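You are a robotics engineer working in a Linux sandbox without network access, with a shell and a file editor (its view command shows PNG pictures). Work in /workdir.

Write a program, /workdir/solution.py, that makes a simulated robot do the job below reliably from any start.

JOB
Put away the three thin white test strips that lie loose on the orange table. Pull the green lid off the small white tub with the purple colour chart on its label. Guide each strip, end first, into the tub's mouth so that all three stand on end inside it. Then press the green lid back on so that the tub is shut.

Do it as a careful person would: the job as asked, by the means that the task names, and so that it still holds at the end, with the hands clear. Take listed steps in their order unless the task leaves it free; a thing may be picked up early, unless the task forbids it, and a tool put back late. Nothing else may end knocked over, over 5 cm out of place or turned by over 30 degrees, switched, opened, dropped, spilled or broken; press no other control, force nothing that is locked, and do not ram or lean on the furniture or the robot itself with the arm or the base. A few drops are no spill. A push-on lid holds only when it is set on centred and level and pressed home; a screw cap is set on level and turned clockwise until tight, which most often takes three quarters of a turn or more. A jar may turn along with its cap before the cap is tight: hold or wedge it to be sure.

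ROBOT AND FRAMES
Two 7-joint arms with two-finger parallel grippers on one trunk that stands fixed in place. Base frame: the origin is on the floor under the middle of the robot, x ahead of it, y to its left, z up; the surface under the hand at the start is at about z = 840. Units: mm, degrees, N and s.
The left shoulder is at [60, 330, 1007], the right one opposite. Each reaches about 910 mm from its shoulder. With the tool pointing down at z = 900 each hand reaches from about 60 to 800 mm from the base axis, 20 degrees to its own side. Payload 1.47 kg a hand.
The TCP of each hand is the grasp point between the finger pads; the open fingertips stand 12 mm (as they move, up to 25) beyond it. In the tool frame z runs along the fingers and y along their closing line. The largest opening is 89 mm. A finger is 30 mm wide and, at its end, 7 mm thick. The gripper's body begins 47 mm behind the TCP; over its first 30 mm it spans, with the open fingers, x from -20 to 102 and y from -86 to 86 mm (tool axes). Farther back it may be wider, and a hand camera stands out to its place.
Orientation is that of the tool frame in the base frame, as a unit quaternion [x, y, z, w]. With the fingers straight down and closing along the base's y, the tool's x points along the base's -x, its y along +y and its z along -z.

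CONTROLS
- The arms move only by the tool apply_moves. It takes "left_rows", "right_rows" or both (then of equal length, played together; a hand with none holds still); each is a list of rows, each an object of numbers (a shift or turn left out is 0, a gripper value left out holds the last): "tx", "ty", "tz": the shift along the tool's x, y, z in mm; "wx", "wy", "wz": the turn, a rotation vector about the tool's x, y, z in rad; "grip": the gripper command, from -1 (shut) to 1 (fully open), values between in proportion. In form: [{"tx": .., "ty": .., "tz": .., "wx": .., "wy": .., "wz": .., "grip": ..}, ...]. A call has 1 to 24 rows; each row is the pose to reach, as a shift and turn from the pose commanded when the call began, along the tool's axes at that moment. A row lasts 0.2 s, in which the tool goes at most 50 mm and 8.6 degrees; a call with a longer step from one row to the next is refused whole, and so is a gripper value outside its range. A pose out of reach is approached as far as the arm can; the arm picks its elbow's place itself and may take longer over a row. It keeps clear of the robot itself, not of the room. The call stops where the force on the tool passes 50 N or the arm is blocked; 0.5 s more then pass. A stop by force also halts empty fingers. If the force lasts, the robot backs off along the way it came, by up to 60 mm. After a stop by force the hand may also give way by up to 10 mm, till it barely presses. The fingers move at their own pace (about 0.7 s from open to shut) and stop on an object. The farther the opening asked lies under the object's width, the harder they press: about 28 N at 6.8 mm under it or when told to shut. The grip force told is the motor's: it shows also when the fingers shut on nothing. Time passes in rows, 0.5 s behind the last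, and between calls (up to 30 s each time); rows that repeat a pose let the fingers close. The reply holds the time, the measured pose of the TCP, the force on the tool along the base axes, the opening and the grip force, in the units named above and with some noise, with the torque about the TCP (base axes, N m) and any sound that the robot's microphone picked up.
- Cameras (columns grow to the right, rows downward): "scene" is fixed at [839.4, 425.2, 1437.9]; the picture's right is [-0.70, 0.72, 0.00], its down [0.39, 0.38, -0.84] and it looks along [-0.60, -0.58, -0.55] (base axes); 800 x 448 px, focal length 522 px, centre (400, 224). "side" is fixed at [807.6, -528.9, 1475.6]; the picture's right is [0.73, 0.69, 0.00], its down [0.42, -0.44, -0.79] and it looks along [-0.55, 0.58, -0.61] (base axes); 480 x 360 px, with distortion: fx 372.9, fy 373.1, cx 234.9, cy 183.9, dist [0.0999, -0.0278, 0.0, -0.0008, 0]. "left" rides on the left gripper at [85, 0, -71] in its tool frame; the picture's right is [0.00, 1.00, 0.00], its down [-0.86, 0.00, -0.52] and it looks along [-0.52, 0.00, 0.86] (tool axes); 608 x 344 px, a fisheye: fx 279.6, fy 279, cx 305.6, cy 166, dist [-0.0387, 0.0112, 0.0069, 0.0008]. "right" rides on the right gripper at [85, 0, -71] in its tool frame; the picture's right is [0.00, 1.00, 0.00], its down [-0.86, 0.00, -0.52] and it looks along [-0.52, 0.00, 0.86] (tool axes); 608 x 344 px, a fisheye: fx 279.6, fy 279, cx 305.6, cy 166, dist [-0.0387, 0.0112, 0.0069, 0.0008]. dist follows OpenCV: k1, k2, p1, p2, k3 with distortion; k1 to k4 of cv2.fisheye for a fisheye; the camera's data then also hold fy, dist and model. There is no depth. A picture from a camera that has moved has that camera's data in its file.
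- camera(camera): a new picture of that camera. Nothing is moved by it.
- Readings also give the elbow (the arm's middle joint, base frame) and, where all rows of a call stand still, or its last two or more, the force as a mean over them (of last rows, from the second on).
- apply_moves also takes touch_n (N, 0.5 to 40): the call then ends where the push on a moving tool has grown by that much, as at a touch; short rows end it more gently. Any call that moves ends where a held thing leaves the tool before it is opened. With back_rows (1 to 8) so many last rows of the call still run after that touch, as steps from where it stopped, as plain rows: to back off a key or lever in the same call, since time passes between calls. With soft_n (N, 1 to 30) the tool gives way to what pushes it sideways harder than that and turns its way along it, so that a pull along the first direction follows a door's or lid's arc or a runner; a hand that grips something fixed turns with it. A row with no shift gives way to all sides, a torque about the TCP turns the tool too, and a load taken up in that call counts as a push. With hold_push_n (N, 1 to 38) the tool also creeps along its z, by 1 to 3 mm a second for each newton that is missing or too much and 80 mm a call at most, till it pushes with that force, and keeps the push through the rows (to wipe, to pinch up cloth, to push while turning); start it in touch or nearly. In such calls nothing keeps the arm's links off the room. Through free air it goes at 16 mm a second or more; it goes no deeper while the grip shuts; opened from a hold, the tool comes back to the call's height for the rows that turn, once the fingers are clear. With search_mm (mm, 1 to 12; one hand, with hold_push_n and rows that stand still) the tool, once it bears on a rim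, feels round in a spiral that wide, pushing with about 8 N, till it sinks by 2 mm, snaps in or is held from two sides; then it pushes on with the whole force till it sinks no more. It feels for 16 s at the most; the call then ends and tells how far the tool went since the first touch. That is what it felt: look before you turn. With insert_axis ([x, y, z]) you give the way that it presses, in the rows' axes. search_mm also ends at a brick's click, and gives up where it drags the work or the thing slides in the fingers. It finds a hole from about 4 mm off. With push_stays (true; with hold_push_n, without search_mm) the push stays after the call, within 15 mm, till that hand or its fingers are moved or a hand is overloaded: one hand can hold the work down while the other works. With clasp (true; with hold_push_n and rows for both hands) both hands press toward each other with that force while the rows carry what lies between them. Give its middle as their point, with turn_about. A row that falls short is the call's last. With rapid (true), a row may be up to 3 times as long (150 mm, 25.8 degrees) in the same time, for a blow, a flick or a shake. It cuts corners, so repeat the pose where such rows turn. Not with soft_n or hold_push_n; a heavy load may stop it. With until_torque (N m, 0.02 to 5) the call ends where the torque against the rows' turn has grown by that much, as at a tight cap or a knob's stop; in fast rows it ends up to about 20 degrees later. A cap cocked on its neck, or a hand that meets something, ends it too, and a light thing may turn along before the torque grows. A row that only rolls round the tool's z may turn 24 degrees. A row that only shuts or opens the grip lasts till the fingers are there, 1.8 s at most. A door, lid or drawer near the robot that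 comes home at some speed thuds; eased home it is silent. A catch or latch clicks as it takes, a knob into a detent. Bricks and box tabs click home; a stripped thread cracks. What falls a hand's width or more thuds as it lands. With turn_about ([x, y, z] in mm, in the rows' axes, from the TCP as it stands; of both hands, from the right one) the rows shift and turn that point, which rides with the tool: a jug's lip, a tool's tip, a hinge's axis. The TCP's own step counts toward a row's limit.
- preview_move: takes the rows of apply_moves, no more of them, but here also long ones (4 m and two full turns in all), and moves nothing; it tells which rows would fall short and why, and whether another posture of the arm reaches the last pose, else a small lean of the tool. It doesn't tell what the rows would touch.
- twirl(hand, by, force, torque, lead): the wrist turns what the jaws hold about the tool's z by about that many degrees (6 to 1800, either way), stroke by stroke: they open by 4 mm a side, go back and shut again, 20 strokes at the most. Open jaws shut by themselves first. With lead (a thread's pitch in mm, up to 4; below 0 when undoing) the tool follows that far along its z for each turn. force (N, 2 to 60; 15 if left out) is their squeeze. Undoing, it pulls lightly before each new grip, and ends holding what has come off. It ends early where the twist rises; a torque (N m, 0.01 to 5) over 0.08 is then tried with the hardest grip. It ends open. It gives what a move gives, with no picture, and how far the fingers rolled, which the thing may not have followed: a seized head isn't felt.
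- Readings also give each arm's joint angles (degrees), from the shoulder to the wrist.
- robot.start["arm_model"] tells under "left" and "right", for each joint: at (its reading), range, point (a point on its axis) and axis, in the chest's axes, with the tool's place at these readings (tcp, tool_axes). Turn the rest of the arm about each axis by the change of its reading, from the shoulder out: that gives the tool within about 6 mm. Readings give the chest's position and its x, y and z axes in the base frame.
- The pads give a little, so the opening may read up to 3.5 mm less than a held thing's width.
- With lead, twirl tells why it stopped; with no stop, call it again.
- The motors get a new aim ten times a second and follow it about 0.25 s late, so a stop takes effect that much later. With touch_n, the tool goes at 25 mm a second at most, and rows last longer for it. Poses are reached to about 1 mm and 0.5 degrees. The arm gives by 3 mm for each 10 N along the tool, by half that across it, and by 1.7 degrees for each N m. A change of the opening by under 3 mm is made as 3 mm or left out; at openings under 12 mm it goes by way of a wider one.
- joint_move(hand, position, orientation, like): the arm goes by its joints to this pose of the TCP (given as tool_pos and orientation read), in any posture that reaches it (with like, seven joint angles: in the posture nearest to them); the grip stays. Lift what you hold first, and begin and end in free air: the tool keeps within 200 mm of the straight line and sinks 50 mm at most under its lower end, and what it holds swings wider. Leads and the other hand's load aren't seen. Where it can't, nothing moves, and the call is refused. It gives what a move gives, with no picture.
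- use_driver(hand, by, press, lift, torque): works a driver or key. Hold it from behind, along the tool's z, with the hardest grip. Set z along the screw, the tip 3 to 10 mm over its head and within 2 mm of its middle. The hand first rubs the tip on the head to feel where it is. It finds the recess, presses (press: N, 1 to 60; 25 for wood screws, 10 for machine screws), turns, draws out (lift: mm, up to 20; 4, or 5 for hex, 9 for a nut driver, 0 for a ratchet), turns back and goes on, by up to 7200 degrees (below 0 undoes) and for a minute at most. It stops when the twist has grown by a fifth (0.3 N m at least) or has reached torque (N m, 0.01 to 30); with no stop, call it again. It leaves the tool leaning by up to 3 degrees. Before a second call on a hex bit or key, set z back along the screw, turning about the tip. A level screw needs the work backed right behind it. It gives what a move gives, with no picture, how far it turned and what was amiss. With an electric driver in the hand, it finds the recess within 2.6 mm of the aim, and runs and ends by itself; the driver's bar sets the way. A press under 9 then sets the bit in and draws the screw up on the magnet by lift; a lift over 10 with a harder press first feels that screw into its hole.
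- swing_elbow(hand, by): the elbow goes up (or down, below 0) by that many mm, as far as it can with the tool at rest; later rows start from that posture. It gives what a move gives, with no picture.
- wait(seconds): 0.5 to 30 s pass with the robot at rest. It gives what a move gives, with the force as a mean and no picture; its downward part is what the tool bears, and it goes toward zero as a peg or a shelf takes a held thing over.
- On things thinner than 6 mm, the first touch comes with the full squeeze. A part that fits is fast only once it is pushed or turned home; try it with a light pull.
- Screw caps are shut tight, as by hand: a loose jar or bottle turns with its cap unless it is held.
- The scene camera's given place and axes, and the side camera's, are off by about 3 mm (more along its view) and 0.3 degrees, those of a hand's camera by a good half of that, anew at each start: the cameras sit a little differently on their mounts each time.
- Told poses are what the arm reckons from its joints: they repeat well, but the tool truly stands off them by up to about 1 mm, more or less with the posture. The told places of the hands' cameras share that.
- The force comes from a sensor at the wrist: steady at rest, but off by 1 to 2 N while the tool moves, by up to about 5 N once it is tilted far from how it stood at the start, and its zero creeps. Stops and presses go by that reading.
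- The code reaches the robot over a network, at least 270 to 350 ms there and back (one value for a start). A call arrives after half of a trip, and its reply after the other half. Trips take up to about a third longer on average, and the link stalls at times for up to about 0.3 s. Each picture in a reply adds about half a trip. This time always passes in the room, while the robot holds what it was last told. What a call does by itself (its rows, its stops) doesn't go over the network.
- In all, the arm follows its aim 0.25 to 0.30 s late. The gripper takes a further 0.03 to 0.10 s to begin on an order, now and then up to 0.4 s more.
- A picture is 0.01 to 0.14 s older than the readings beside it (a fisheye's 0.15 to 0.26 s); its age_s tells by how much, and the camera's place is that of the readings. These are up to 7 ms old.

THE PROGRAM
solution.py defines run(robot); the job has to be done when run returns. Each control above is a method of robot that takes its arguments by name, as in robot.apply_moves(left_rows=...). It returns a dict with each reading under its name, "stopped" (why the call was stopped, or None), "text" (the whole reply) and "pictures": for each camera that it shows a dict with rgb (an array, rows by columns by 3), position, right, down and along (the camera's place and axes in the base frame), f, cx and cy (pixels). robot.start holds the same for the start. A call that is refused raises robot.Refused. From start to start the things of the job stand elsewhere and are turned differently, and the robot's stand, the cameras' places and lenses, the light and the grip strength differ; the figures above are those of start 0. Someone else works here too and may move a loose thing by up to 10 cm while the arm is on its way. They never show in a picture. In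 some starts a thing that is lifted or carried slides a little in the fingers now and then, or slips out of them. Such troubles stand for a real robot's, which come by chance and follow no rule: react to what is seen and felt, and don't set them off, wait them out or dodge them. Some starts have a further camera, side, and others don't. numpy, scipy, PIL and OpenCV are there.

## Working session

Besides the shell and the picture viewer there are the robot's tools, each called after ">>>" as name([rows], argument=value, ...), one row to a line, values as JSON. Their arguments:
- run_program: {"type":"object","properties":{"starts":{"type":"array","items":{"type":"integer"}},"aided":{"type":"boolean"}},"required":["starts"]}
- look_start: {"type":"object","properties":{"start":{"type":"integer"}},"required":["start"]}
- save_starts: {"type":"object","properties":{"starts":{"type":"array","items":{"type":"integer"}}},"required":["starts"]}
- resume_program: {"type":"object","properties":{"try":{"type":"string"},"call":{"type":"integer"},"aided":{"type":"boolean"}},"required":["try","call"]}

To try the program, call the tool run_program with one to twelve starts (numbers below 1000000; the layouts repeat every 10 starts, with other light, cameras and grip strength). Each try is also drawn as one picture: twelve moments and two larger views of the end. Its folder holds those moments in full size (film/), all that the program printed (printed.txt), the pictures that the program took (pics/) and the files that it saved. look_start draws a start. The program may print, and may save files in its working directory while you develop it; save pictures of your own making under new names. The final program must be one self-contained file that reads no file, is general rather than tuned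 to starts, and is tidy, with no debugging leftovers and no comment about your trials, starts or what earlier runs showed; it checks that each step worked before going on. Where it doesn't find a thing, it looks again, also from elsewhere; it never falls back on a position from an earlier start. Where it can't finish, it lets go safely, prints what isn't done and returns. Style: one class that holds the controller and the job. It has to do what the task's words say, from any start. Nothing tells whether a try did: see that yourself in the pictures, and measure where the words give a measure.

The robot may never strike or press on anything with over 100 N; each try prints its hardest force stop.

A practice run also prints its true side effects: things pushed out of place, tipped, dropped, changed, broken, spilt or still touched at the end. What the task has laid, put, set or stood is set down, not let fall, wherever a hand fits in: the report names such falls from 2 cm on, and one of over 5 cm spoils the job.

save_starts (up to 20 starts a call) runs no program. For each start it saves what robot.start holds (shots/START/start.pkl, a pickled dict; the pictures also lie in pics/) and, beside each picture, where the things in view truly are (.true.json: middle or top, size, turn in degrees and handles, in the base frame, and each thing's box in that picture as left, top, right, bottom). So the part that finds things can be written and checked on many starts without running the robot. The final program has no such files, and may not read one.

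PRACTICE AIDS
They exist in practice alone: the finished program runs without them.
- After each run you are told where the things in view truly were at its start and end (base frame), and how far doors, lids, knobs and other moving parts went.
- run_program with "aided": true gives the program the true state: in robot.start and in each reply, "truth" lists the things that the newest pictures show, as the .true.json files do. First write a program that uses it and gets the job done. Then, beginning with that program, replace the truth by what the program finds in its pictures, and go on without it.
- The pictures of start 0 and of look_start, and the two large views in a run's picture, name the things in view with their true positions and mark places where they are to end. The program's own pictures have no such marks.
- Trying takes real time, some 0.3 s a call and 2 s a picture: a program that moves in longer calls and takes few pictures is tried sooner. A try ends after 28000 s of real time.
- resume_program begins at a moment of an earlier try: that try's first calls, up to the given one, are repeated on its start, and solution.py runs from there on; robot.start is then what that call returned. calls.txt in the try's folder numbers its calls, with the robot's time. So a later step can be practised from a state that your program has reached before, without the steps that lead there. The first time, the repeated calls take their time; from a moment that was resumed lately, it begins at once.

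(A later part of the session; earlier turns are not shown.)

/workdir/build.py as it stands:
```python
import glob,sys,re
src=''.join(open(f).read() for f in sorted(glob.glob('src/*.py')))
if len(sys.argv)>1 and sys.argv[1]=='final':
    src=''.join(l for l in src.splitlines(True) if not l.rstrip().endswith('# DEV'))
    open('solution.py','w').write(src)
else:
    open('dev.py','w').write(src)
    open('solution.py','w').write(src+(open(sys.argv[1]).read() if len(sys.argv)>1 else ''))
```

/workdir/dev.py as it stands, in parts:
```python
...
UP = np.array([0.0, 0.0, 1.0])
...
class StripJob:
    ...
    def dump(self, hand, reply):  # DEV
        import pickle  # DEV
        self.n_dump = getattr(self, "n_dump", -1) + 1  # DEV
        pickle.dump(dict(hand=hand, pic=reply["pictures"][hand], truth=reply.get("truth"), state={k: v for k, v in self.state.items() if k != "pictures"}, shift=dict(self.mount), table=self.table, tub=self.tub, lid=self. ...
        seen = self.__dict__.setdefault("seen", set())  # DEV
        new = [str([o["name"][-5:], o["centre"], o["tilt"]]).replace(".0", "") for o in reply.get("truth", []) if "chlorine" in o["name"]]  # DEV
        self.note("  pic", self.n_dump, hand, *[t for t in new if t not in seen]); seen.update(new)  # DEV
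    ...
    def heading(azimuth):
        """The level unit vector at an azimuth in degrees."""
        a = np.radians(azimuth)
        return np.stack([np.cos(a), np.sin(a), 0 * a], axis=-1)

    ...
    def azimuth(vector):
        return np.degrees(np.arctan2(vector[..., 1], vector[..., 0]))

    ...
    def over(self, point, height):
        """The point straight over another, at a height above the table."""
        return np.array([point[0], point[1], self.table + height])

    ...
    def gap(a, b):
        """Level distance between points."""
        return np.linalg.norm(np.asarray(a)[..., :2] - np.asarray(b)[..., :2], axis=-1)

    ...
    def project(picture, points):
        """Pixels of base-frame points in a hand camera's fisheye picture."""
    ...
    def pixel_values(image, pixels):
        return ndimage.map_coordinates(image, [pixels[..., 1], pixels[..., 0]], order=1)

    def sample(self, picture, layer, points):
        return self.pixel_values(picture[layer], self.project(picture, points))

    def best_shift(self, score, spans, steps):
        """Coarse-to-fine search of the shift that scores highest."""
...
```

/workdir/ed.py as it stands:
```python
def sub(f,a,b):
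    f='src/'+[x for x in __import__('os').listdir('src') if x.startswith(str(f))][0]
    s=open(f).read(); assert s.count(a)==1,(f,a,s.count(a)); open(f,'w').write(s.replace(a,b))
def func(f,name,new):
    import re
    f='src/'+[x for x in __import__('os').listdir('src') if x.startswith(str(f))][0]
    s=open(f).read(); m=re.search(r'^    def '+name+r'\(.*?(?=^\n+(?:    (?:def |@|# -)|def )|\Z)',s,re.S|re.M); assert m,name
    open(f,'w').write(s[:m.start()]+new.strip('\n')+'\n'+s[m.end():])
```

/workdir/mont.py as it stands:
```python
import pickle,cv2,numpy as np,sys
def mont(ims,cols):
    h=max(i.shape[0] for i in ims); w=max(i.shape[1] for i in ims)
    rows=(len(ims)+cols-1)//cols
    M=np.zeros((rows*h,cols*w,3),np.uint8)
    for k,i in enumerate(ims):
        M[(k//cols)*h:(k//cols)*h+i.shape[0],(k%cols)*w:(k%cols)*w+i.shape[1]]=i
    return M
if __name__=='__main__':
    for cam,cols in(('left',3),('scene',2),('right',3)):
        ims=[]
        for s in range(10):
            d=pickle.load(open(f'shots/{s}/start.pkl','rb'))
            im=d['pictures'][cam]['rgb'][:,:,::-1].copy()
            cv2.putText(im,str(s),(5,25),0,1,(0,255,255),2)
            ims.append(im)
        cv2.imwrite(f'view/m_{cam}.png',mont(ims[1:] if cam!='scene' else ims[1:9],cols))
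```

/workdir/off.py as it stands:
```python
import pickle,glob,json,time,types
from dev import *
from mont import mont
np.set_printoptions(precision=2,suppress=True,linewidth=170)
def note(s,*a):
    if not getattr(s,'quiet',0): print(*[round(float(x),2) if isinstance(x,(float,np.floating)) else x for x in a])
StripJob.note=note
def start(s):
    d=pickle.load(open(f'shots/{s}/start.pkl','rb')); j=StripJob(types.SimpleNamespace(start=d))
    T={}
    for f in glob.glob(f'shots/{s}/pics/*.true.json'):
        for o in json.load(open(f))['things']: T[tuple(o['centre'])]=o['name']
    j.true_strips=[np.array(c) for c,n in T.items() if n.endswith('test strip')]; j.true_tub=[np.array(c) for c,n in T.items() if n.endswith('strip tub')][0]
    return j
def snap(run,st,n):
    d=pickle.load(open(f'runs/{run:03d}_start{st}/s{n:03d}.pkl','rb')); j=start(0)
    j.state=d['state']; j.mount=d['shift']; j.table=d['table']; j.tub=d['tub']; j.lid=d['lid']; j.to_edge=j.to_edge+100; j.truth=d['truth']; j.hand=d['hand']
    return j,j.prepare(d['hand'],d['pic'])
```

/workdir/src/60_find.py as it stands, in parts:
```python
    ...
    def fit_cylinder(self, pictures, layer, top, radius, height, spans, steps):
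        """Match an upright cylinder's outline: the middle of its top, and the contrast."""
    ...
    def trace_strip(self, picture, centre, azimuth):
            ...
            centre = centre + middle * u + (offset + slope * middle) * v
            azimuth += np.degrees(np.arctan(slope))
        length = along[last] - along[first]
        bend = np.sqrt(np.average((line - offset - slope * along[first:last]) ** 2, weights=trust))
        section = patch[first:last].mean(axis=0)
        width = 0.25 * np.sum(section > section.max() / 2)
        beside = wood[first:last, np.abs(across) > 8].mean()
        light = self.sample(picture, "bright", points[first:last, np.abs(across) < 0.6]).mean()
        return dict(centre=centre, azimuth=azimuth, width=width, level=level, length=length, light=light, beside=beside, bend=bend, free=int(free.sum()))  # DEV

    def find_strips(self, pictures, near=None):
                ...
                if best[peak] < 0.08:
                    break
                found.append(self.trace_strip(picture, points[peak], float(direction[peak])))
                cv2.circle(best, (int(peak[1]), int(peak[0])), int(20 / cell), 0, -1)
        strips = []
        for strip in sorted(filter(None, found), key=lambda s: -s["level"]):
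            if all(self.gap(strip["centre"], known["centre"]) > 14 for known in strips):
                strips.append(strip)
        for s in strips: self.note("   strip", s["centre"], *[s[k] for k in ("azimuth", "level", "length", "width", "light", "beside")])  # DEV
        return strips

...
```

```bash
cd /workdir && cat > t6.py <<'E'
import pickle,numpy as np
np.set_printoptions(precision=2,suppress=True,linewidth=170)
R=pickle.load(open('cands.pkl','rb'))
K=('level','length','width','light','beside','bend','free')
def ok(g):
    short = 40 if g['free']==1 and g['level']>.45 else 66
    return short<g['length']<91 and g['beside']>.55 and g['width']<9.2 and g['light']>.55 and g['level']>.2 and g['bend']<BEND
for BEND in (9,1,.7,.5):
  tp=[];fp=[];miss=[];n=0;err=[]
  for r in R:
    hit=set()
    for g in r['got']:
        d=[np.hypot(*(np.array(o['centre'])-g['centre'])[:2]) for o in r['T']]
        if not ok(g): continue
        if d and min(d)<13: 
            if np.argmin(d) not in hit: tp.append([g[k] for k in K]); err.append(min(d))
            hit.add(np.argmin(d))
        elif not fp or fp[-1][0]!=r['id'] or np.linalg.norm(fp[-1][1]-g['centre'][:2])>10: fp.append((r['id'],g['centre'][:2].round(),round(g['azimuth']),np.array([g[k] for k in K])))
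    n+=len(r['T'])
    for i,o in enumerate(r['T']):
        if i not in hit: miss.append((r['id'],o['centre'],round(np.linalg.norm(r['cam']-o['centre'])),[np.array([g[k] for k in K]) for g in r['got'] if np.hypot(*(np.array(o['centre'])-g['centre'])[:2])<25][:1]))
  print(BEND,n,len(tp),len(fp),len(miss))
  if BEND==.7:
    print(np.percentile(tp,[0,2,50,98,100],axis=0),np.percentile(err,[50,90,99]))
    for f in fp[:30]: print('FP',*f)
    for m in miss:
        if m[1][2]==840 or m[2]<400: print('miss',*m)
E
python3 t6.py
```

```text
9 645 405 51 240
1 645 405 19 240
0.7 645 397 13 248
[[ 0.26 42.5   1.75  0.6   0.59  0.02  1.  ]
 [ 0.29 48.5   1.75  0.82  0.66  0.04  1.  ]
 [ 0.56 75.    5.5   1.01  1.    0.16  2.  ]
 [ 1.24 84.08  8.5   1.4   1.    0.48  2.  ]
 [ 1.44 90.    9.    1.44  1.    0.65  2.  ]] [1.92 4.39 7.92]
FP (17, 0, 18) [ 714. -244.] 178 [ 0.22 78.5   4.75  0.83  1.    0.25  2.  ]
FP (23, 3, 3) [660.   1.] 49 [ 0.25 72.5   6.75  0.97  0.92  0.56  1.  ]
FP (23, 3, 4) [ 725. -136.] 151 [ 0.6  58.5   4.    1.3   0.98  0.18  1.  ]
FP (23, 3, 14) [662.   3.] 48 [ 0.28 76.5   6.25  0.98  0.92  0.34  1.  ]
FP (23, 3, 20) [661.   2.] 48 [ 0.32 73.    5.75  0.99  0.95  0.33  1.  ]
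FP (23, 3, 26) [662.   3.] 49 [ 0.32 73.5   6.25  0.98  1.    0.45  1.  ]
FP (23, 3, 34) [662.   3.] 48 [ 0.32 74.    6.    0.99  0.98  0.41  1.  ]
FP (23, 3, 39) [661.   2.] 48 [ 0.29 70.    6.5   0.99  0.96  0.34  1.  ]
FP (23, 3, 49) [661.   4.] 48 [ 0.28 73.    6.25  0.98  0.94  0.34  1.  ]
FP (23, 4, 3) [722.   1.] 45 [ 0.21 72.5   7.25  0.88  1.    0.57  1.  ]
FP (23, 4, 45) [692. -42.] 18 [ 0.27 90.    8.75  0.9   0.94  0.54  2.  ]
FP (23, 5, 16) [ 709. -294.] 143 [ 0.24 67.    2.75  0.84  0.89  0.51  2.  ]
FP (23, 5, 17) [ 704. -197.] 154 [ 0.65 60.    3.    1.17  0.81  0.2   1.  ]
miss (17, 0, 4) [464.0, 123.0, 842.0] 376 []
miss (17, 0, 4) [484.0, -117.0, 842.0] 319 []
miss (17, 0, 4) [504.0, -227.0, 842.0] 353 []
miss (17, 0, 5) [464.0, 123.0, 842.0] 263 []
miss (17, 0, 5) [484.0, -117.0, 842.0] 168 []
miss (17, 0, 5) [504.0, -227.0, 842.0] 224 []
miss (17, 0, 6) [464.0, 123.0, 842.0] 206 []
miss (17, 0, 6) [484.0, -117.0, 842.0] 184 []
miss (17, 0, 6) [504.0, -227.0, 842.0] 265 []
miss (17, 0, 7) [484.0, -117.0, 842.0] 330 []
miss (17, 0, 8) [464.0, 123.0, 842.0] 203 []
miss (17, 0, 8) [484.0, -117.0, 842.0] 187 []
miss (17, 0, 8) [504.0, -227.0, 842.0] 269 []
miss (17, 0, 13) [464.0, 123.0, 842.0] 292 []
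miss (17, 0, 14) [464.0, 123.0, 842.0] 292 [array([ 0.61, 60.  ,  2.75,  1.  ,  1.  ,  0.12,  2.  ])]
miss (17, 0, 15) [464.0, 123.0, 842.0] 292 [array([ 0.61, 64.  ,  2.75,  1.  ,  1.  ,  0.12,  2.  ])]
miss (17, 0, 19) [464.0, 123.0, 842.0] 377 []
miss (17, 1, 4) [484.0, -67.0, 842.0] 331 []
miss (17, 1, 4) [504.0, -177.0, 842.0] 377 []
miss (17, 1, 5) [484.0, -67.0, 842.0] 188 []
miss (17, 1, 5) [504.0, -177.0, 842.0] 259 []
miss (17, 1, 6) [484.0, -67.0, 842.0] 221 []
miss (17, 1, 6) [504.0, -177.0, 842.0] 308 []
miss (17, 1, 7) [484.0, -67.0, 842.0] 379 []
miss (17, 1, 8) [484.0, -67.0, 842.0] 225 []
miss (17, 1, 8) [504.0, -177.0, 842.0] 314 []
miss (17, 1, 11) [464.0, 173.0, 842.0] 312 []
miss (17, 1, 12) [464.0, 173.0, 842.0] 155 []
miss (17, 1, 12) [504.0, -177.0, 842.0] 259 [array([ 0.55, 37.  ,  4.  ,  0.84,  0.82,  0.1 ,  1.  ])]
miss (17, 1, 17) [464.0, 173.0, 842.0] 310 []
miss (17, 1, 18) [464.0, 173.0, 842.0] 156 []
miss (17, 1, 18) [504.0, -177.0, 842.0] 258 []
miss (17, 1, 27) [464.0, 173.0, 842.0] 358 []
miss (17, 1, 28) [464.0, 173.0, 842.0] 253 []
miss (17, 2, 4) [484.0, -17.0, 842.0] 346 []
miss (17, 2, 5) [464.0, 223.0, 842.0] 197 [array([ 0.27, 33.5 ,  1.75,  1.02,  0.58,  0.08,  1.  ])]
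miss (17, 2, 5) [484.0, -17.0, 842.0] 216 []
miss (17, 2, 5) [504.0, -127.0, 842.0] 297 []
miss (17, 2, 6) [464.0, 223.0, 842.0] 171 []
miss (17, 2, 6) [484.0, -17.0, 842.0] 260 []
miss (17, 2, 6) [504.0, -127.0, 842.0] 351 []
miss (17, 2, 8) [464.0, 223.0, 842.0] 171 []
miss (17, 2, 8) [484.0, -17.0, 842.0] 264 []
miss (17, 2, 8) [504.0, -127.0, 842.0] 355 []
miss (17, 2, 11) [484.0, -17.0, 842.0] 334 []
miss (17, 2, 11) [504.0, -127.0, 842.0] 396 []
miss (17, 2, 12) [526.0, 242.0, 840.0] 197 []
miss (17, 2, 12) [484.0, -17.0, 842.0] 166 []
miss (17, 2, 12) [504.0, -127.0, 842.0] 262 []
miss (17, 2, 16) [526.0, 242.0, 840.0] 504 []
miss (17, 2, 23) [526.0, 242.0, 840.0] 400 []
miss (17, 2, 27) [526.0, 242.0, 840.0] 398 []
miss (23, 1, 4) [484.0, -67.0, 842.0] 331 []
miss (23, 1, 4) [504.0, -177.0, 842.0] 377 []
miss (23, 1, 5) [484.0, -67.0, 842.0] 189 []
miss (23, 1, 5) [504.0, -177.0, 842.0] 259 []
miss (23, 1, 6) [484.0, -67.0, 842.0] 221 []
miss (23, 1, 6) [504.0, -177.0, 842.0] 309 []
miss (23, 1, 7) [484.0, -67.0, 842.0] 379 []
miss (23, 1, 8) [484.0, -67.0, 842.0] 225 []
miss (23, 1, 8) [504.0, -177.0, 842.0] 314 []
miss (23, 1, 11) [464.0, 173.0, 842.0] 310 []
miss (23, 1, 12) [464.0, 173.0, 842.0] 154 []
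miss (23, 1, 12) [504.0, -177.0, 842.0] 259 [array([ 0.56, 38.  ,  4.  ,  0.85,  0.78,  0.15,  2.  ])]
miss (23, 1, 27) [410.0, 148.0, 840.0] 194 [array([ 1.14, 72.  ,  4.25,  1.15,  0.53,  0.23,  2.  ])]
miss (23, 1, 33) [410.0, 148.0, 840.0] 346 [array([ 0.35, 36.  ,  6.  ,  0.92,  0.5 ,  0.93,  1.  ])]
miss (23, 1, 34) [410.0, 148.0, 840.0] 345 [array([ 0.24, 37.  ,  6.  ,  0.86,  0.5 ,  1.07,  1.  ])]
miss (23, 1, 36) [410.0, 148.0, 840.0] 368 [array([ 0.37, 59.  ,  6.5 ,  0.85,  0.57,  1.77,  2.  ])]
miss (23, 1, 41) [410.0, 148.0, 840.0] 551 []
miss (23, 1, 42) [410.0, 148.0, 840.0] 384 []
miss (23, 1, 45) [410.0, 148.0, 840.0] 162 [array([ 0.97, 63.5 ,  5.25,  0.94,  0.61,  1.18,  0.  ])]
miss (23, 1, 47) [410.0, 148.0, 840.0] 260 []
miss (23, 1, 48) [410.0, 148.0, 840.0] 230 [array([ 1.08, 35.  ,  5.75,  1.15,  0.98,  0.06,  1.  ])]
miss (23, 1, 49) [410.0, 148.0, 840.0] 163 [array([ 0.74, 37.  ,  5.25,  0.86,  0.58,  1.13,  0.  ])]
miss (23, 1, 50) [410.0, 148.0, 840.0] 163 []
miss (23, 1, 55) [410.0, 148.0, 840.0] 169 [array([ 0.97, 58.5 ,  5.25,  0.96,  0.66,  0.18,  0.  ])]
miss (23, 1, 57) [410.0, 148.0, 840.0] 167 [array([ 0.47, 23.5 ,  5.25,  0.78,  0.61,  0.21,  0.  ])]
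miss (23, 2, 4) [484.0, -17.0, 842.0] 347 []
miss (23, 2, 5) [464.0, 223.0, 842.0] 197 [array([ 0.28, 34.  ,  1.75,  1.01,  0.59,  0.1 ,  1.  ])]
miss (23, 2, 5) [484.0, -17.0, 842.0] 216 []
miss (23, 2, 5) [504.0, -127.0, 842.0] 297 []
miss (23, 2, 6) [464.0, 223.0, 842.0] 172 []
miss (23, 2, 6) [484.0, -17.0, 842.0] 260 []
miss (23, 2, 6) [504.0, -127.0, 842.0] 350 []
miss (23, 2, 8) [464.0, 223.0, 842.0] 172 []
miss (23, 2, 8) [484.0, -17.0, 842.0] 264 []
miss (23, 2, 8) [504.0, -127.0, 842.0] 355 []
miss (23, 2, 14) [464.0, 223.0, 842.0] 365 []
miss (23, 2, 18) [464.0, 223.0, 842.0] 377 []
miss (23, 2, 21) [486.0, -30.0, 840.0] 342 []
miss (23, 2, 22) [486.0, -30.0, 840.0] 176 []
miss (23, 3, 4) [434.0, -17.0, 842.0] 368 []
miss (23, 3, 6) [414.0, 223.0, 842.0] 183 []
miss (23, 3, 6) [454.0, -127.0, 842.0] 312 []
miss (23, 3, 8) [414.0, 223.0, 842.0] 181 []
miss (23, 3, 8) [454.0, -127.0, 842.0] 312 []
miss (23, 3, 12) [434.0, -17.0, 842.0] 252 []
miss (23, 3, 15) [409.0, -167.0, 840.0] 299 [array([ 1.24, 36.  ,  5.25,  1.29,  0.97,  0.07,  1.  ])]
miss (23, 3, 16) [414.0, 223.0, 842.0] 374 []
miss (23, 3, 16) [409.0, -167.0, 840.0] 106 []
miss (23, 3, 17) [414.0, 223.0, 842.0] 291 [array([ 0.58, 65.  ,  2.75,  1.01,  1.  ,  0.13,  2.  ])]
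miss (23, 3, 17) [409.0, -167.0, 840.0] 563 []
miss (23, 3, 18) [414.0, 223.0, 842.0] 291 [array([ 0.54, 62.  ,  2.75,  1.  ,  1.  ,  0.11,  2.  ])]
miss (23, 3, 22) [409.0, -167.0, 840.0] 522 []
miss (23, 3, 23) [409.0, -167.0, 840.0] 330 []
miss (23, 3, 24) [409.0, -167.0, 840.0] 330 []
miss (23, 4, 4) [464.0, 223.0, 842.0] 373 [array([ 0.44, 45.5 ,  3.25,  1.02,  0.97,  0.08,  1.  ])]
miss (23, 4, 4) [484.0, -17.0, 842.0] 321 []
miss (23, 4, 4) [504.0, -127.0, 842.0] 353 []
miss (23, 4, 7) [464.0, 223.0, 842.0] 373 [array([ 0.43, 44.  ,  3.25,  0.97,  0.96,  0.08,  1.  ])]
miss (23, 4, 7) [484.0, -17.0, 842.0] 321 []
miss (23, 4, 7) [504.0, -127.0, 842.0] 354 []
miss (23, 4, 8) [484.0, -17.0, 842.0] 190 []
miss (23, 4, 8) [504.0, -127.0, 842.0] 239 []
miss (23, 4, 11) [484.0, -17.0, 842.0] 322 []
miss (23, 4, 11) [504.0, -127.0, 842.0] 354 []
miss (23, 4, 12) [464.0, 223.0, 842.0] 260 [array([ 0.58, 72.  ,  3.75,  0.95,  0.78,  0.8 ,  1.  ])]
miss (23, 4, 12) [484.0, -17.0, 842.0] 170 []
miss (23, 4, 12) [504.0, -127.0, 842.0] 222 []
miss (23, 4, 13) [464.0, 223.0, 842.0] 204 []
miss (23, 4, 13) [484.0, -17.0, 842.0] 180 []
miss (23, 4, 13) [504.0, -127.0, 842.0] 259 []
miss (23, 4, 14) [484.0, -17.0, 842.0] 323 []
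miss (23, 4, 15) [464.0, 223.0, 842.0] 201 [array([ 0.6 , 70.  ,  4.75,  0.88,  0.34,  1.59,  1.  ])]
miss (23, 4, 15) [484.0, -17.0, 842.0] 183 []
miss (23, 4, 15) [504.0, -127.0, 842.0] 263 []
miss (23, 4, 19) [484.0, -17.0, 842.0] 255 [array([ 0.76, 39.5 ,  2.25,  1.15,  1.  ,  0.09,  1.  ])]
miss (23, 4, 20) [464.0, 223.0, 842.0] 291 []
miss (23, 4, 21) [464.0, 223.0, 842.0] 291 [array([ 0.6 , 63.  ,  1.75,  0.99,  1.  ,  0.19,  2.  ])]
miss (23, 4, 25) [464.0, 223.0, 842.0] 377 []
miss (23, 4, 26) [464.0, 223.0, 842.0] 292 []
miss (23, 4, 27) [464.0, 223.0, 842.0] 292 [array([ 0.57, 33.  ,  1.75,  1.08,  1.  ,  0.01,  2.  ])]
miss (23, 5, 4) [464.0, 123.0, 842.0] 324 []
miss (23, 5, 4) [484.0, -117.0, 842.0] 368 []
miss (23, 5, 5) [464.0, 123.0, 842.0] 181 []
miss (23, 5, 5) [484.0, -117.0, 842.0] 250 []
miss (23, 5, 5) [504.0, -227.0, 842.0] 342 []
miss (23, 5, 6) [464.0, 123.0, 842.0] 168 []
miss (23, 5, 6) [484.0, -117.0, 842.0] 301 []
miss (23, 5, 7) [464.0, 123.0, 842.0] 279 []
miss (23, 5, 8) [464.0, 123.0, 842.0] 169 []
miss (23, 5, 8) [484.0, -117.0, 842.0] 302 []
miss (23, 5, 12) [464.0, 123.0, 842.0] 305 []
miss (23, 5, 13) [464.0, 123.0, 842.0] 153 []
miss (23, 5, 13) [504.0, -227.0, 842.0] 255 [array([ 0.69, 53.5 ,  3.5 ,  0.87,  0.66,  0.08,  0.  ])]
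miss (23, 5, 14) [526.0, -87.0, 840.0] 719 [array([ 0.68, 75.5 ,  9.75,  1.27,  1.  ,  0.33,  2.  ])]
miss (23, 5, 16) [464.0, 123.0, 842.0] 356 []
miss (23, 5, 17) [464.0, 123.0, 842.0] 252 []
miss (23, 5, 17) [526.0, -87.0, 840.0] 102 []
miss (23, 5, 19) [526.0, -87.0, 840.0] 563 []
miss (23, 5, 20) [526.0, -87.0, 840.0] 719 [array([ 0.67, 75.  ,  9.75,  1.26,  1.  ,  0.22,  2.  ])]
miss (23, 5, 22) [464.0, 123.0, 842.0] 287 [array([ 0.62, 57.  ,  2.25,  1.02,  1.  ,  0.1 ,  2.  ])]
miss (23, 5, 23) [526.0, -87.0, 840.0] 719 [array([ 0.68, 76.  ,  9.75,  1.25,  1.  ,  0.25,  2.  ])]
miss (23, 5, 34) [464.0, 123.0, 842.0] 183 []
miss (23, 5, 35) [464.0, 123.0, 842.0] 174 []
miss (23, 5, 36) [464.0, 123.0, 842.0] 182 [array([ 0.73, 31.  ,  2.75,  0.89,  0.93,  0.08,  1.  ])]
miss (23, 5, 37) [464.0, 123.0, 842.0] 182 [array([ 0.35, 32.5 ,  2.5 ,  0.9 ,  0.92,  0.09,  1.  ])]
miss (23, 5, 42) [342.0, 97.0, 840.0] 506 [array([ 1.01, 40.  ,  6.75,  1.25,  0.98,  0.13,  1.  ])]
miss (23, 5, 73) [464.0, 123.0, 842.0] 316 []
miss (23, 5, 74) [464.0, 123.0, 842.0] 166 []
0.5 645 390 9 255
```

```bash
cd /workdir && python3 - <<'E'
from ed import *
sub(60,'''        return dict(centre=centre, azimuth=azimuth, width=width, level=level, length=length, light=light, beside=beside, bend=bend, free=int(free.sum()))  # DEV
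''','''        shortest = 40 if free.sum() == 1 and level > 0.45 else 64
        if not (shortest < length < 91 and bend < 0.9 and width < 10.5
                and beside > 0.5 and light > 0.55 and level > 0.2):
            if getattr(self, "verbose", 0): self.note("   no strip", centre, azimuth, level, length, width, beside, light, bend, free)  # DEV
            return None
        return dict(centre=centre, azimuth=azimuth, width=width, level=level, length=length, bend=bend, free=int(free.sum()))  # DEV
        return dict(centre=centre, azimuth=azimuth, width=width, level=level)
''')
sub(60,'"width", "light", "beside")','"width", "bend", "free")')
E
python3 build.py
cat > t7.py <<'E'
from off import *
import re
rng=np.random.default_rng(0)
D=[]
for run,st in [(17,0),(17,1),(17,2)]+[(23,s) for s in range(1,6)]:
    for f in sorted(glob.glob(f'runs/{run:03d}_start{st}/s*.pkl')):
        n=int(f[-7:-4]); j,p=snap(run,st,n); j.quiet=1
        T={o['name']:np.array(o['centre']) for o in j.truth}
        if n<9 or 'chlorine strip tub' not in T: continue
        t=T['chlorine strip tub']; l=T.get('chlorine strip tub lid')
        if l is not None and j.gap(l,t)<30: continue
        px=j.project(p,np.array([j.over(t,0),j.over(t,88)]))
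        if (px<10).any() or (px>[598,300]).any() or j.sample(p,'bright',np.array([j.over(t,h) for h in range(10,80,5)])).mean()<.45: continue
        D.append(((run,st,n),j,p,j.over(t,88)))
pickle.dump([(i,t) for i,j,p,t in D],open('tubs.pkl','wb'))
out=[]
for i,j,p,t in D:
    q,c=j.fit_cylinder([p],'solid',t+[3,-4,0],21,88,(12,12,0),(2,.5,.15))
    out.append((np.linalg.norm(p['position']-t),j.gap(q,t),c))
    if j.gap(q,t)>3 or c<.55: print(i,np.array(out[-1]))
out=np.array(out); print(len(out),np.percentile(out[:,1],[50,90]),np.percentile(out[:,2],[10,50]))
E
python3 t7.py
```

```text
bash:  3749 Killed                     python3 t7.py
```

```bash
cd /workdir && cat > t7.py <<'E'
from off import *
import os
def cases():
  if not os.path.exists('tubs.pkl'):
    D=[]
    for run,st in [(17,0),(17,1),(17,2)]+[(23,s) for s in range(1,6)]:
      for f in sorted(glob.glob(f'runs/{run:03d}_start{st}/s*.pkl')):
        n=int(f[-7:-4]); j,p=snap(run,st,n)
        T={o['name']:np.array(o['centre']) for o in j.truth}
        if n<9 or 'chlorine strip tub' not in T: continue
        t=T['chlorine strip tub']; l=T.get('chlorine strip tub lid')
        if l is not None and j.gap(l,t)<30: continue
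        px=j.project(p,np.array([j.over(t,0),j.over(t,88)]))
        if (px<10).any() or (px>[598,300]).any() or j.sample(p,'bright',np.array([j.over(t,h) for h in range(10,80,5)])).mean()<.45: continue
        D.append(((run,st,n),j.over(t,88)))
    pickle.dump(D,open('tubs.pkl','wb'))
  for i,t in pickle.load(open('tubs.pkl','rb')):
    j,p=snap(*i); j.quiet=1; yield i,j,p,t
def test(f,show=True):
  out=[]
  for i,j,p,t in cases():
    q,c=f(j,p,t+[3,-4,0])
    out.append((np.linalg.norm(p['position']-t),j.gap(q,t),c))
    if show and (j.gap(q,t)>3.5 or c<.55): print(i,np.array(out[-1]),end='; ')
  out=np.array(out); print('\n',len(out),np.percentile(out[:,1],[50,90,100]),np.percentile(out[out[:,0]<300,1],[50,90,100]),np.percentile(out[:,2],[0,10,50]))
if __name__=='__main__': test(lambda j,p,t:j.fit_cylinder([p],'solid',t,21,88,(12,12,0),(2,.5,.15)))
E
time python3 t7.py
```

```text
(17, 0, 9) [538.28   4.     0.89]; (17, 0, 10) [617.46   3.89   0.65]; (17, 0, 14) [258.16   1.54   0.51]; (17, 0, 21) [258.66   1.25   0.52]; (17, 0, 28) [258.86   0.3    0.52]; (17, 0, 31) [617.76   3.64   0.65]; (17, 0, 34) [617.42   4.03   0.68]; (17, 1, 10) [689.44   5.1    0.53]; (17, 1, 14) [261.53   4.27   0.5 ]; (17, 1, 16) [688.88   7.37   0.57]; (17, 1, 20) [261.69   4.51   0.53]; (17, 1, 23) [688.5    3.52   0.53]; (17, 1, 26) [688.67   7.19   0.53]; (17, 1, 30) [260.87   4.07   0.51]; (17, 2, 10) [829.03   9.28   0.38]; (17, 2, 14) [829.03  10.98   0.38]; (17, 2, 18) [257.82   1.26   0.51]; (17, 2, 21) [829.65  10.04   0.34]; (17, 2, 25) [829.65  11.12   0.33]; (23, 1, 10) [689.41   5.72   0.52]; (23, 1, 14) [260.53   3.32   0.4 ]; (23, 1, 16) [689.65   7.08   0.52]; (23, 1, 19) [689.65   4.28   0.49]; (23, 1, 23) [261.02   2.37   0.42]; (23, 1, 25) [688.93   3.5    0.55]; (23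, 1, 29) [689.03   5.42   0.56]; (23, 1, 32) [688.94   6.99   0.55]; (23, 1, 39) [429.25   3.11   0.5 ]; (23, 1, 44) [156.22   1.12   0.46]; (23, 1, 45) [91.16  1.    0.53]; (23, 1, 46) [314.53   0.8    0.44]; (23, 1, 59) [688.35   6.3    0.59]; (23, 1, 62) [687.92   7.82   0.64]; (23, 2, 10) [828.79  11.83   0.33]; (23, 2, 14) [257.28   0.15   0.5 ]; (23, 2, 16) [832.14  11.86   0.33]; (23, 2, 20) [832.32   4.02   0.36]; (23, 2, 21) [317.28   3.78   0.56]; (23, 2, 24) [260.43   3.74   0.49]; (23, 2, 26) [832.1   10.07   0.37]; (23, 2, 34) [832.24   9.85   0.38]; (23, 2, 35) [444.29   5.12   0.45]; (23, 2, 37) [832.3    5.4    0.39]; (23, 2, 44) [832.56  10.3    0.39]; (23, 2, 48) [832.67  11.58   0.36]; (23, 2, 51) [832.78  12.62   0.39]; (23, 2, 52) [375.97   2.98   0.48]; (23, 3, 18) [256.25   1.88   0.46]; (23, 3, 24) [259.78   5.06   0.41]; (23, 3, 26) [697.2    3.47   0.54]; (23, 3, 32) [377.31   3.67   0.63]; (23, 3, 34) [697.07   2.82   0.55]; (23, 3, 37) [259.48   1.77   0.38]; (23, 3, 39) [697.07   5.02   0.53]; (23, 4, 21) [258.82   2.84   0.42]; (23, 4, 27) [259.13   3.     0.43]; (23, 4, 33) [263.09   4.02   0.38]; (23, 5, 15) [718.97   1.63   0.52]; (23, 5, 21) [718.97   1.36   0.53]; (23, 5, 31) [466.7    6.11   0.44]; (23, 5, 32) [431.78   6.18   0.33]; (23, 5, 46) [467.51   6.95   0.45]; (23, 5, 49) [258.54   1.12   0.54]; (23, 5, 62) [719.52   4.64   0.56]; (23, 5, 69) [467.14   7.18   0.44]; (23, 5, 72) [415.25   2.55   0.55]; (23, 5, 73) [261.18   2.44   0.55]; (23, 5, 74) [147.86   4.97   0.4 ]; 
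 212 [ 1.53  5.69 12.62] [1.23 2.99 5.06] [0.33 0.43 0.72]
real	0m12.202s
user	0m11.730s
sys	0m0.363s
```

```bash
cd /workdir && cat > t8.py <<'E'
from t7 import *
def mk(mode,c0=.2,rim=False):
  def f(self,p,top,spans=(12,12,0),steps=(2,.5,.15)):
    radius,height=21,88
    drop = np.r_[np.zeros(24), np.tile(np.linspace(0, height, int(height / 7)), 2), np.full(12, height)]
    far, near = np.linspace(-1, 1, 24), np.linspace(-1, 1, 12)
    sides = np.repeat([-1, 1], int(height / 7))
    rgb=p['rgb'].astype(np.float32); r,g,b=cv2.split(rgb)
    p['grey']=np.clip((b/(r+1)-.45)/.35,0,1).astype(np.float32)
    def contrast(shifts, step):
        reach=max(1.3,step); picture=p
        centres = (top + shifts)[:, None]
        distance = np.maximum(self.gap(centres, picture["position"]), radius)
        limb = 90 + np.degrees(np.arcsin(radius / distance))
        turn = np.hstack([far * limb, sides * limb, 180 + near * (180 - limb)])
        out = self.heading(self.azimuth(centres - picture["position"]) + turn)
        edge = centres + radius * out - drop[:, None] * UP
        a,b=self.project(p,edge-reach*out),self.project(p,edge+reach*out)
        V=lambda l:(self.pixel_values(p[l],a),self.pixel_values(p[l],b))
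        si,so=V('solid'); pi,po=V('pale'); oi,oo=V('orange')
        if mode==1: s=(1-oi)*np.minimum(1,np.abs(pi-po)/c0)
        if mode==2: s=.5*(si-so)+.5*(1-oi)*np.minimum(1,np.abs(pi-po)/c0)
        if mode==3:
            gi,go=V('grey'); s=np.maximum(gi-go,np.minimum(gi,go)*np.minimum(1,np.abs(pi-po)/c0))
        if mode==4: s=np.tanh(np.abs(pi-po)/c0)*(1-oi*.5)
        if mode==5:
            gi,go=V('grey'); s=(gi-go)+np.minimum(gi,go)*np.tanh(np.abs(pi-po)/c0)
        return s.mean(axis=1)
    shift,_=self.best_shift(contrast,spans,steps)
    return top+shift,float(contrast(shift[None],3.5)[0])
  return f
if __name__=='__main__':
  for m,c in ((1,.2),(1,.4),(2,.2),(3,.15),(3,.3),(4,.3),(4,.5),(5,.15),(5,.3)):
    print(m,c,end=''); test(mk(m,c),False)
E
time python3 t8.py
```

```text
1 0.2
 212 [ 1.63  4.67 14.01] [1.51 3.15 5.33] [0.55 0.78 0.93]
1 0.4
 212 [ 1.51  4.21 13.44] [1.21 2.9  4.21] [0.4  0.64 0.87]
2 0.2
 212 [ 1.53  4.35 13.54] [1.25 2.91 4.63] [0.44 0.6  0.83]
3 0.15
 212 [ 1.6   4.19 10.37] [1.21 3.09 6.19] [0.5  0.58 0.89]
3 0.3
 212 [1.65 4.54 7.19] [1.21 2.79 4.14] [0.43 0.61 0.86]
4 0.3
 212 [ 1.48  4.58 10.91] [1.2  2.7  4.14] [0.47 0.67 0.86]
4 0.5
 212 [ 1.32  4.32 10.85] [1.13 2.74 4.14] [0.34 0.51 0.72]
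5 0.15
 212 [ 1.52  4.84 10.51] [1.37 3.4  6.04] [0.53 0.75 0.91]
5 0.3
 212 [ 1.44  4.83 11.65] [1.21 3.01 4.84] [0.47 0.71 0.88]
real	0m58.741s
user	0m57.462s
sys	0m0.777s
```

```bash
cd /workdir && cat > t9.py <<'E'
from t8 import *
f=mk(1,.4)
for i,j,p,t in cases():
    d=np.linalg.norm(p['position']-t)
    if d>300: continue
    q,c=f(j,p,t+[3,-4,0]); q2,c2=f(j,p,t+[53,-64,0],(150,150,0),(4,1,.25)); q3,c3=f(j,p,t+[30,-25,0])
    u=j.heading(j.azimuth(t-p['position'])); e=q-t
    if j.gap(q,t)>2.4 or j.gap(q2,t)>5 or c3>.5 or c<.6 or (d<200 and i[0]==23): print(i,j.hand[0],round(d),np.array([e@u,np.cross(u,e)[2],c]),'wide %.0f %.2f off %.2f'%(j.gap(q2,t),c2,c3))
E
python3 t9.py; grep -h camera runs/023_start*/log.txt | tr '\n' ';'
```

```text
(17, 0, 35) r 266 [ 2.74 -0.18  0.99] wide 3 0.99 off 0.23
(17, 1, 20) l 262 [ 3.2  -0.08  0.68] wide 3 0.68 off 0.14
(17, 1, 30) l 261 [ 2.88 -0.47  0.71] wide 3 0.71 off 0.14
(17, 2, 17) l 258 [-2.72 -1.    0.9 ] wide 3 0.90 off 0.19
(23, 1, 14) l 261 [ 3.41 -1.25  0.73] wide 4 0.73 off 0.14
(23, 1, 44) r 156 [0.5  0.3  0.68] wide 1 0.68 off 0.30
(23, 1, 45) r 91 [-0.05  0.98  0.8 ] wide 1 0.80 off 0.35
(23, 2, 13) l 257 [-2.89 -0.03  0.91] wide 3 0.91 off 0.20
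(23, 2, 24) r 260 [2.89 1.07 0.69] wide 3 0.68 off 0.33
(23, 3, 24) r 260 [3.78 1.3  0.71] wide 4 0.71 off 0.26
(23, 3, 37) r 259 [3.99 1.36 0.7 ] wide 4 0.70 off 0.27
(23, 3, 40) r 265 [2.65 1.   0.97] wide 3 0.97 off 0.22
(23, 3, 41) r 150 [0.38 1.45 0.76] wide 2 0.76 off 0.28
(23, 3, 42) r 88 [0.84 0.67 0.73] wide 1 0.74 off 0.29
(23, 4, 21) l 259 [ 2.51 -0.35  0.64] wide 2 0.64 off 0.01
(23, 4, 33) r 263 [1.99 1.16 0.7 ] wide 199 0.70 off 0.31
(23, 4, 36) r 268 [2.23 1.22 0.99] wide 3 0.99 off 0.18
(23, 4, 37) r 155 [-2.91  0.63  0.75] wide 3 0.75 off 0.27
(23, 4, 38) r 95 [0.11 1.63 0.81] wide 2 0.81 off 0.32
(23, 4, 39) l 268 [-0.41  2.89  0.89] wide 3 0.88 off 0.32
(23, 5, 35) r 127 [-0.84  0.58  0.89] wide 1 0.89 off 0.30
(23, 5, 36) r 103 [-0.08  1.22  0.9 ] wide 1 0.90 off 0.12
(23, 5, 37) r 102 [0.14 1.19 0.91] wide 1 0.90 off 0.15
(23, 5, 47) r 253 [2.24 1.06 1.  ] wide 2 1.00 off 0.01
(23, 5, 74) r 148 [-4.13  0.27  0.73] wide 4 0.72 off 0.25
6 camera left [ 83.4   1.3 -71.6] 0.37;12 camera right [ 83.5  -3.  -72. ] 0.39;6 camera left [ 84.   -0.5 -67.4] 0.4;12 camera right [ 85.4  -0.4 -69.1] 0.42;6 camera left [ 83.6   0.4 -67.9] 0.4;12 camera right [ 84.    0.1 -67.4] 0.41;6 camera left [ 84.1   0.7 -69.1] 0.41;12 camera right [ 85.   -2.1 -72. ] 0.42;6 camera left [ 82.5  -1.  -68.9] 0.37;12 camera right [ 81.9   1.  -66.6] 0.37;
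```

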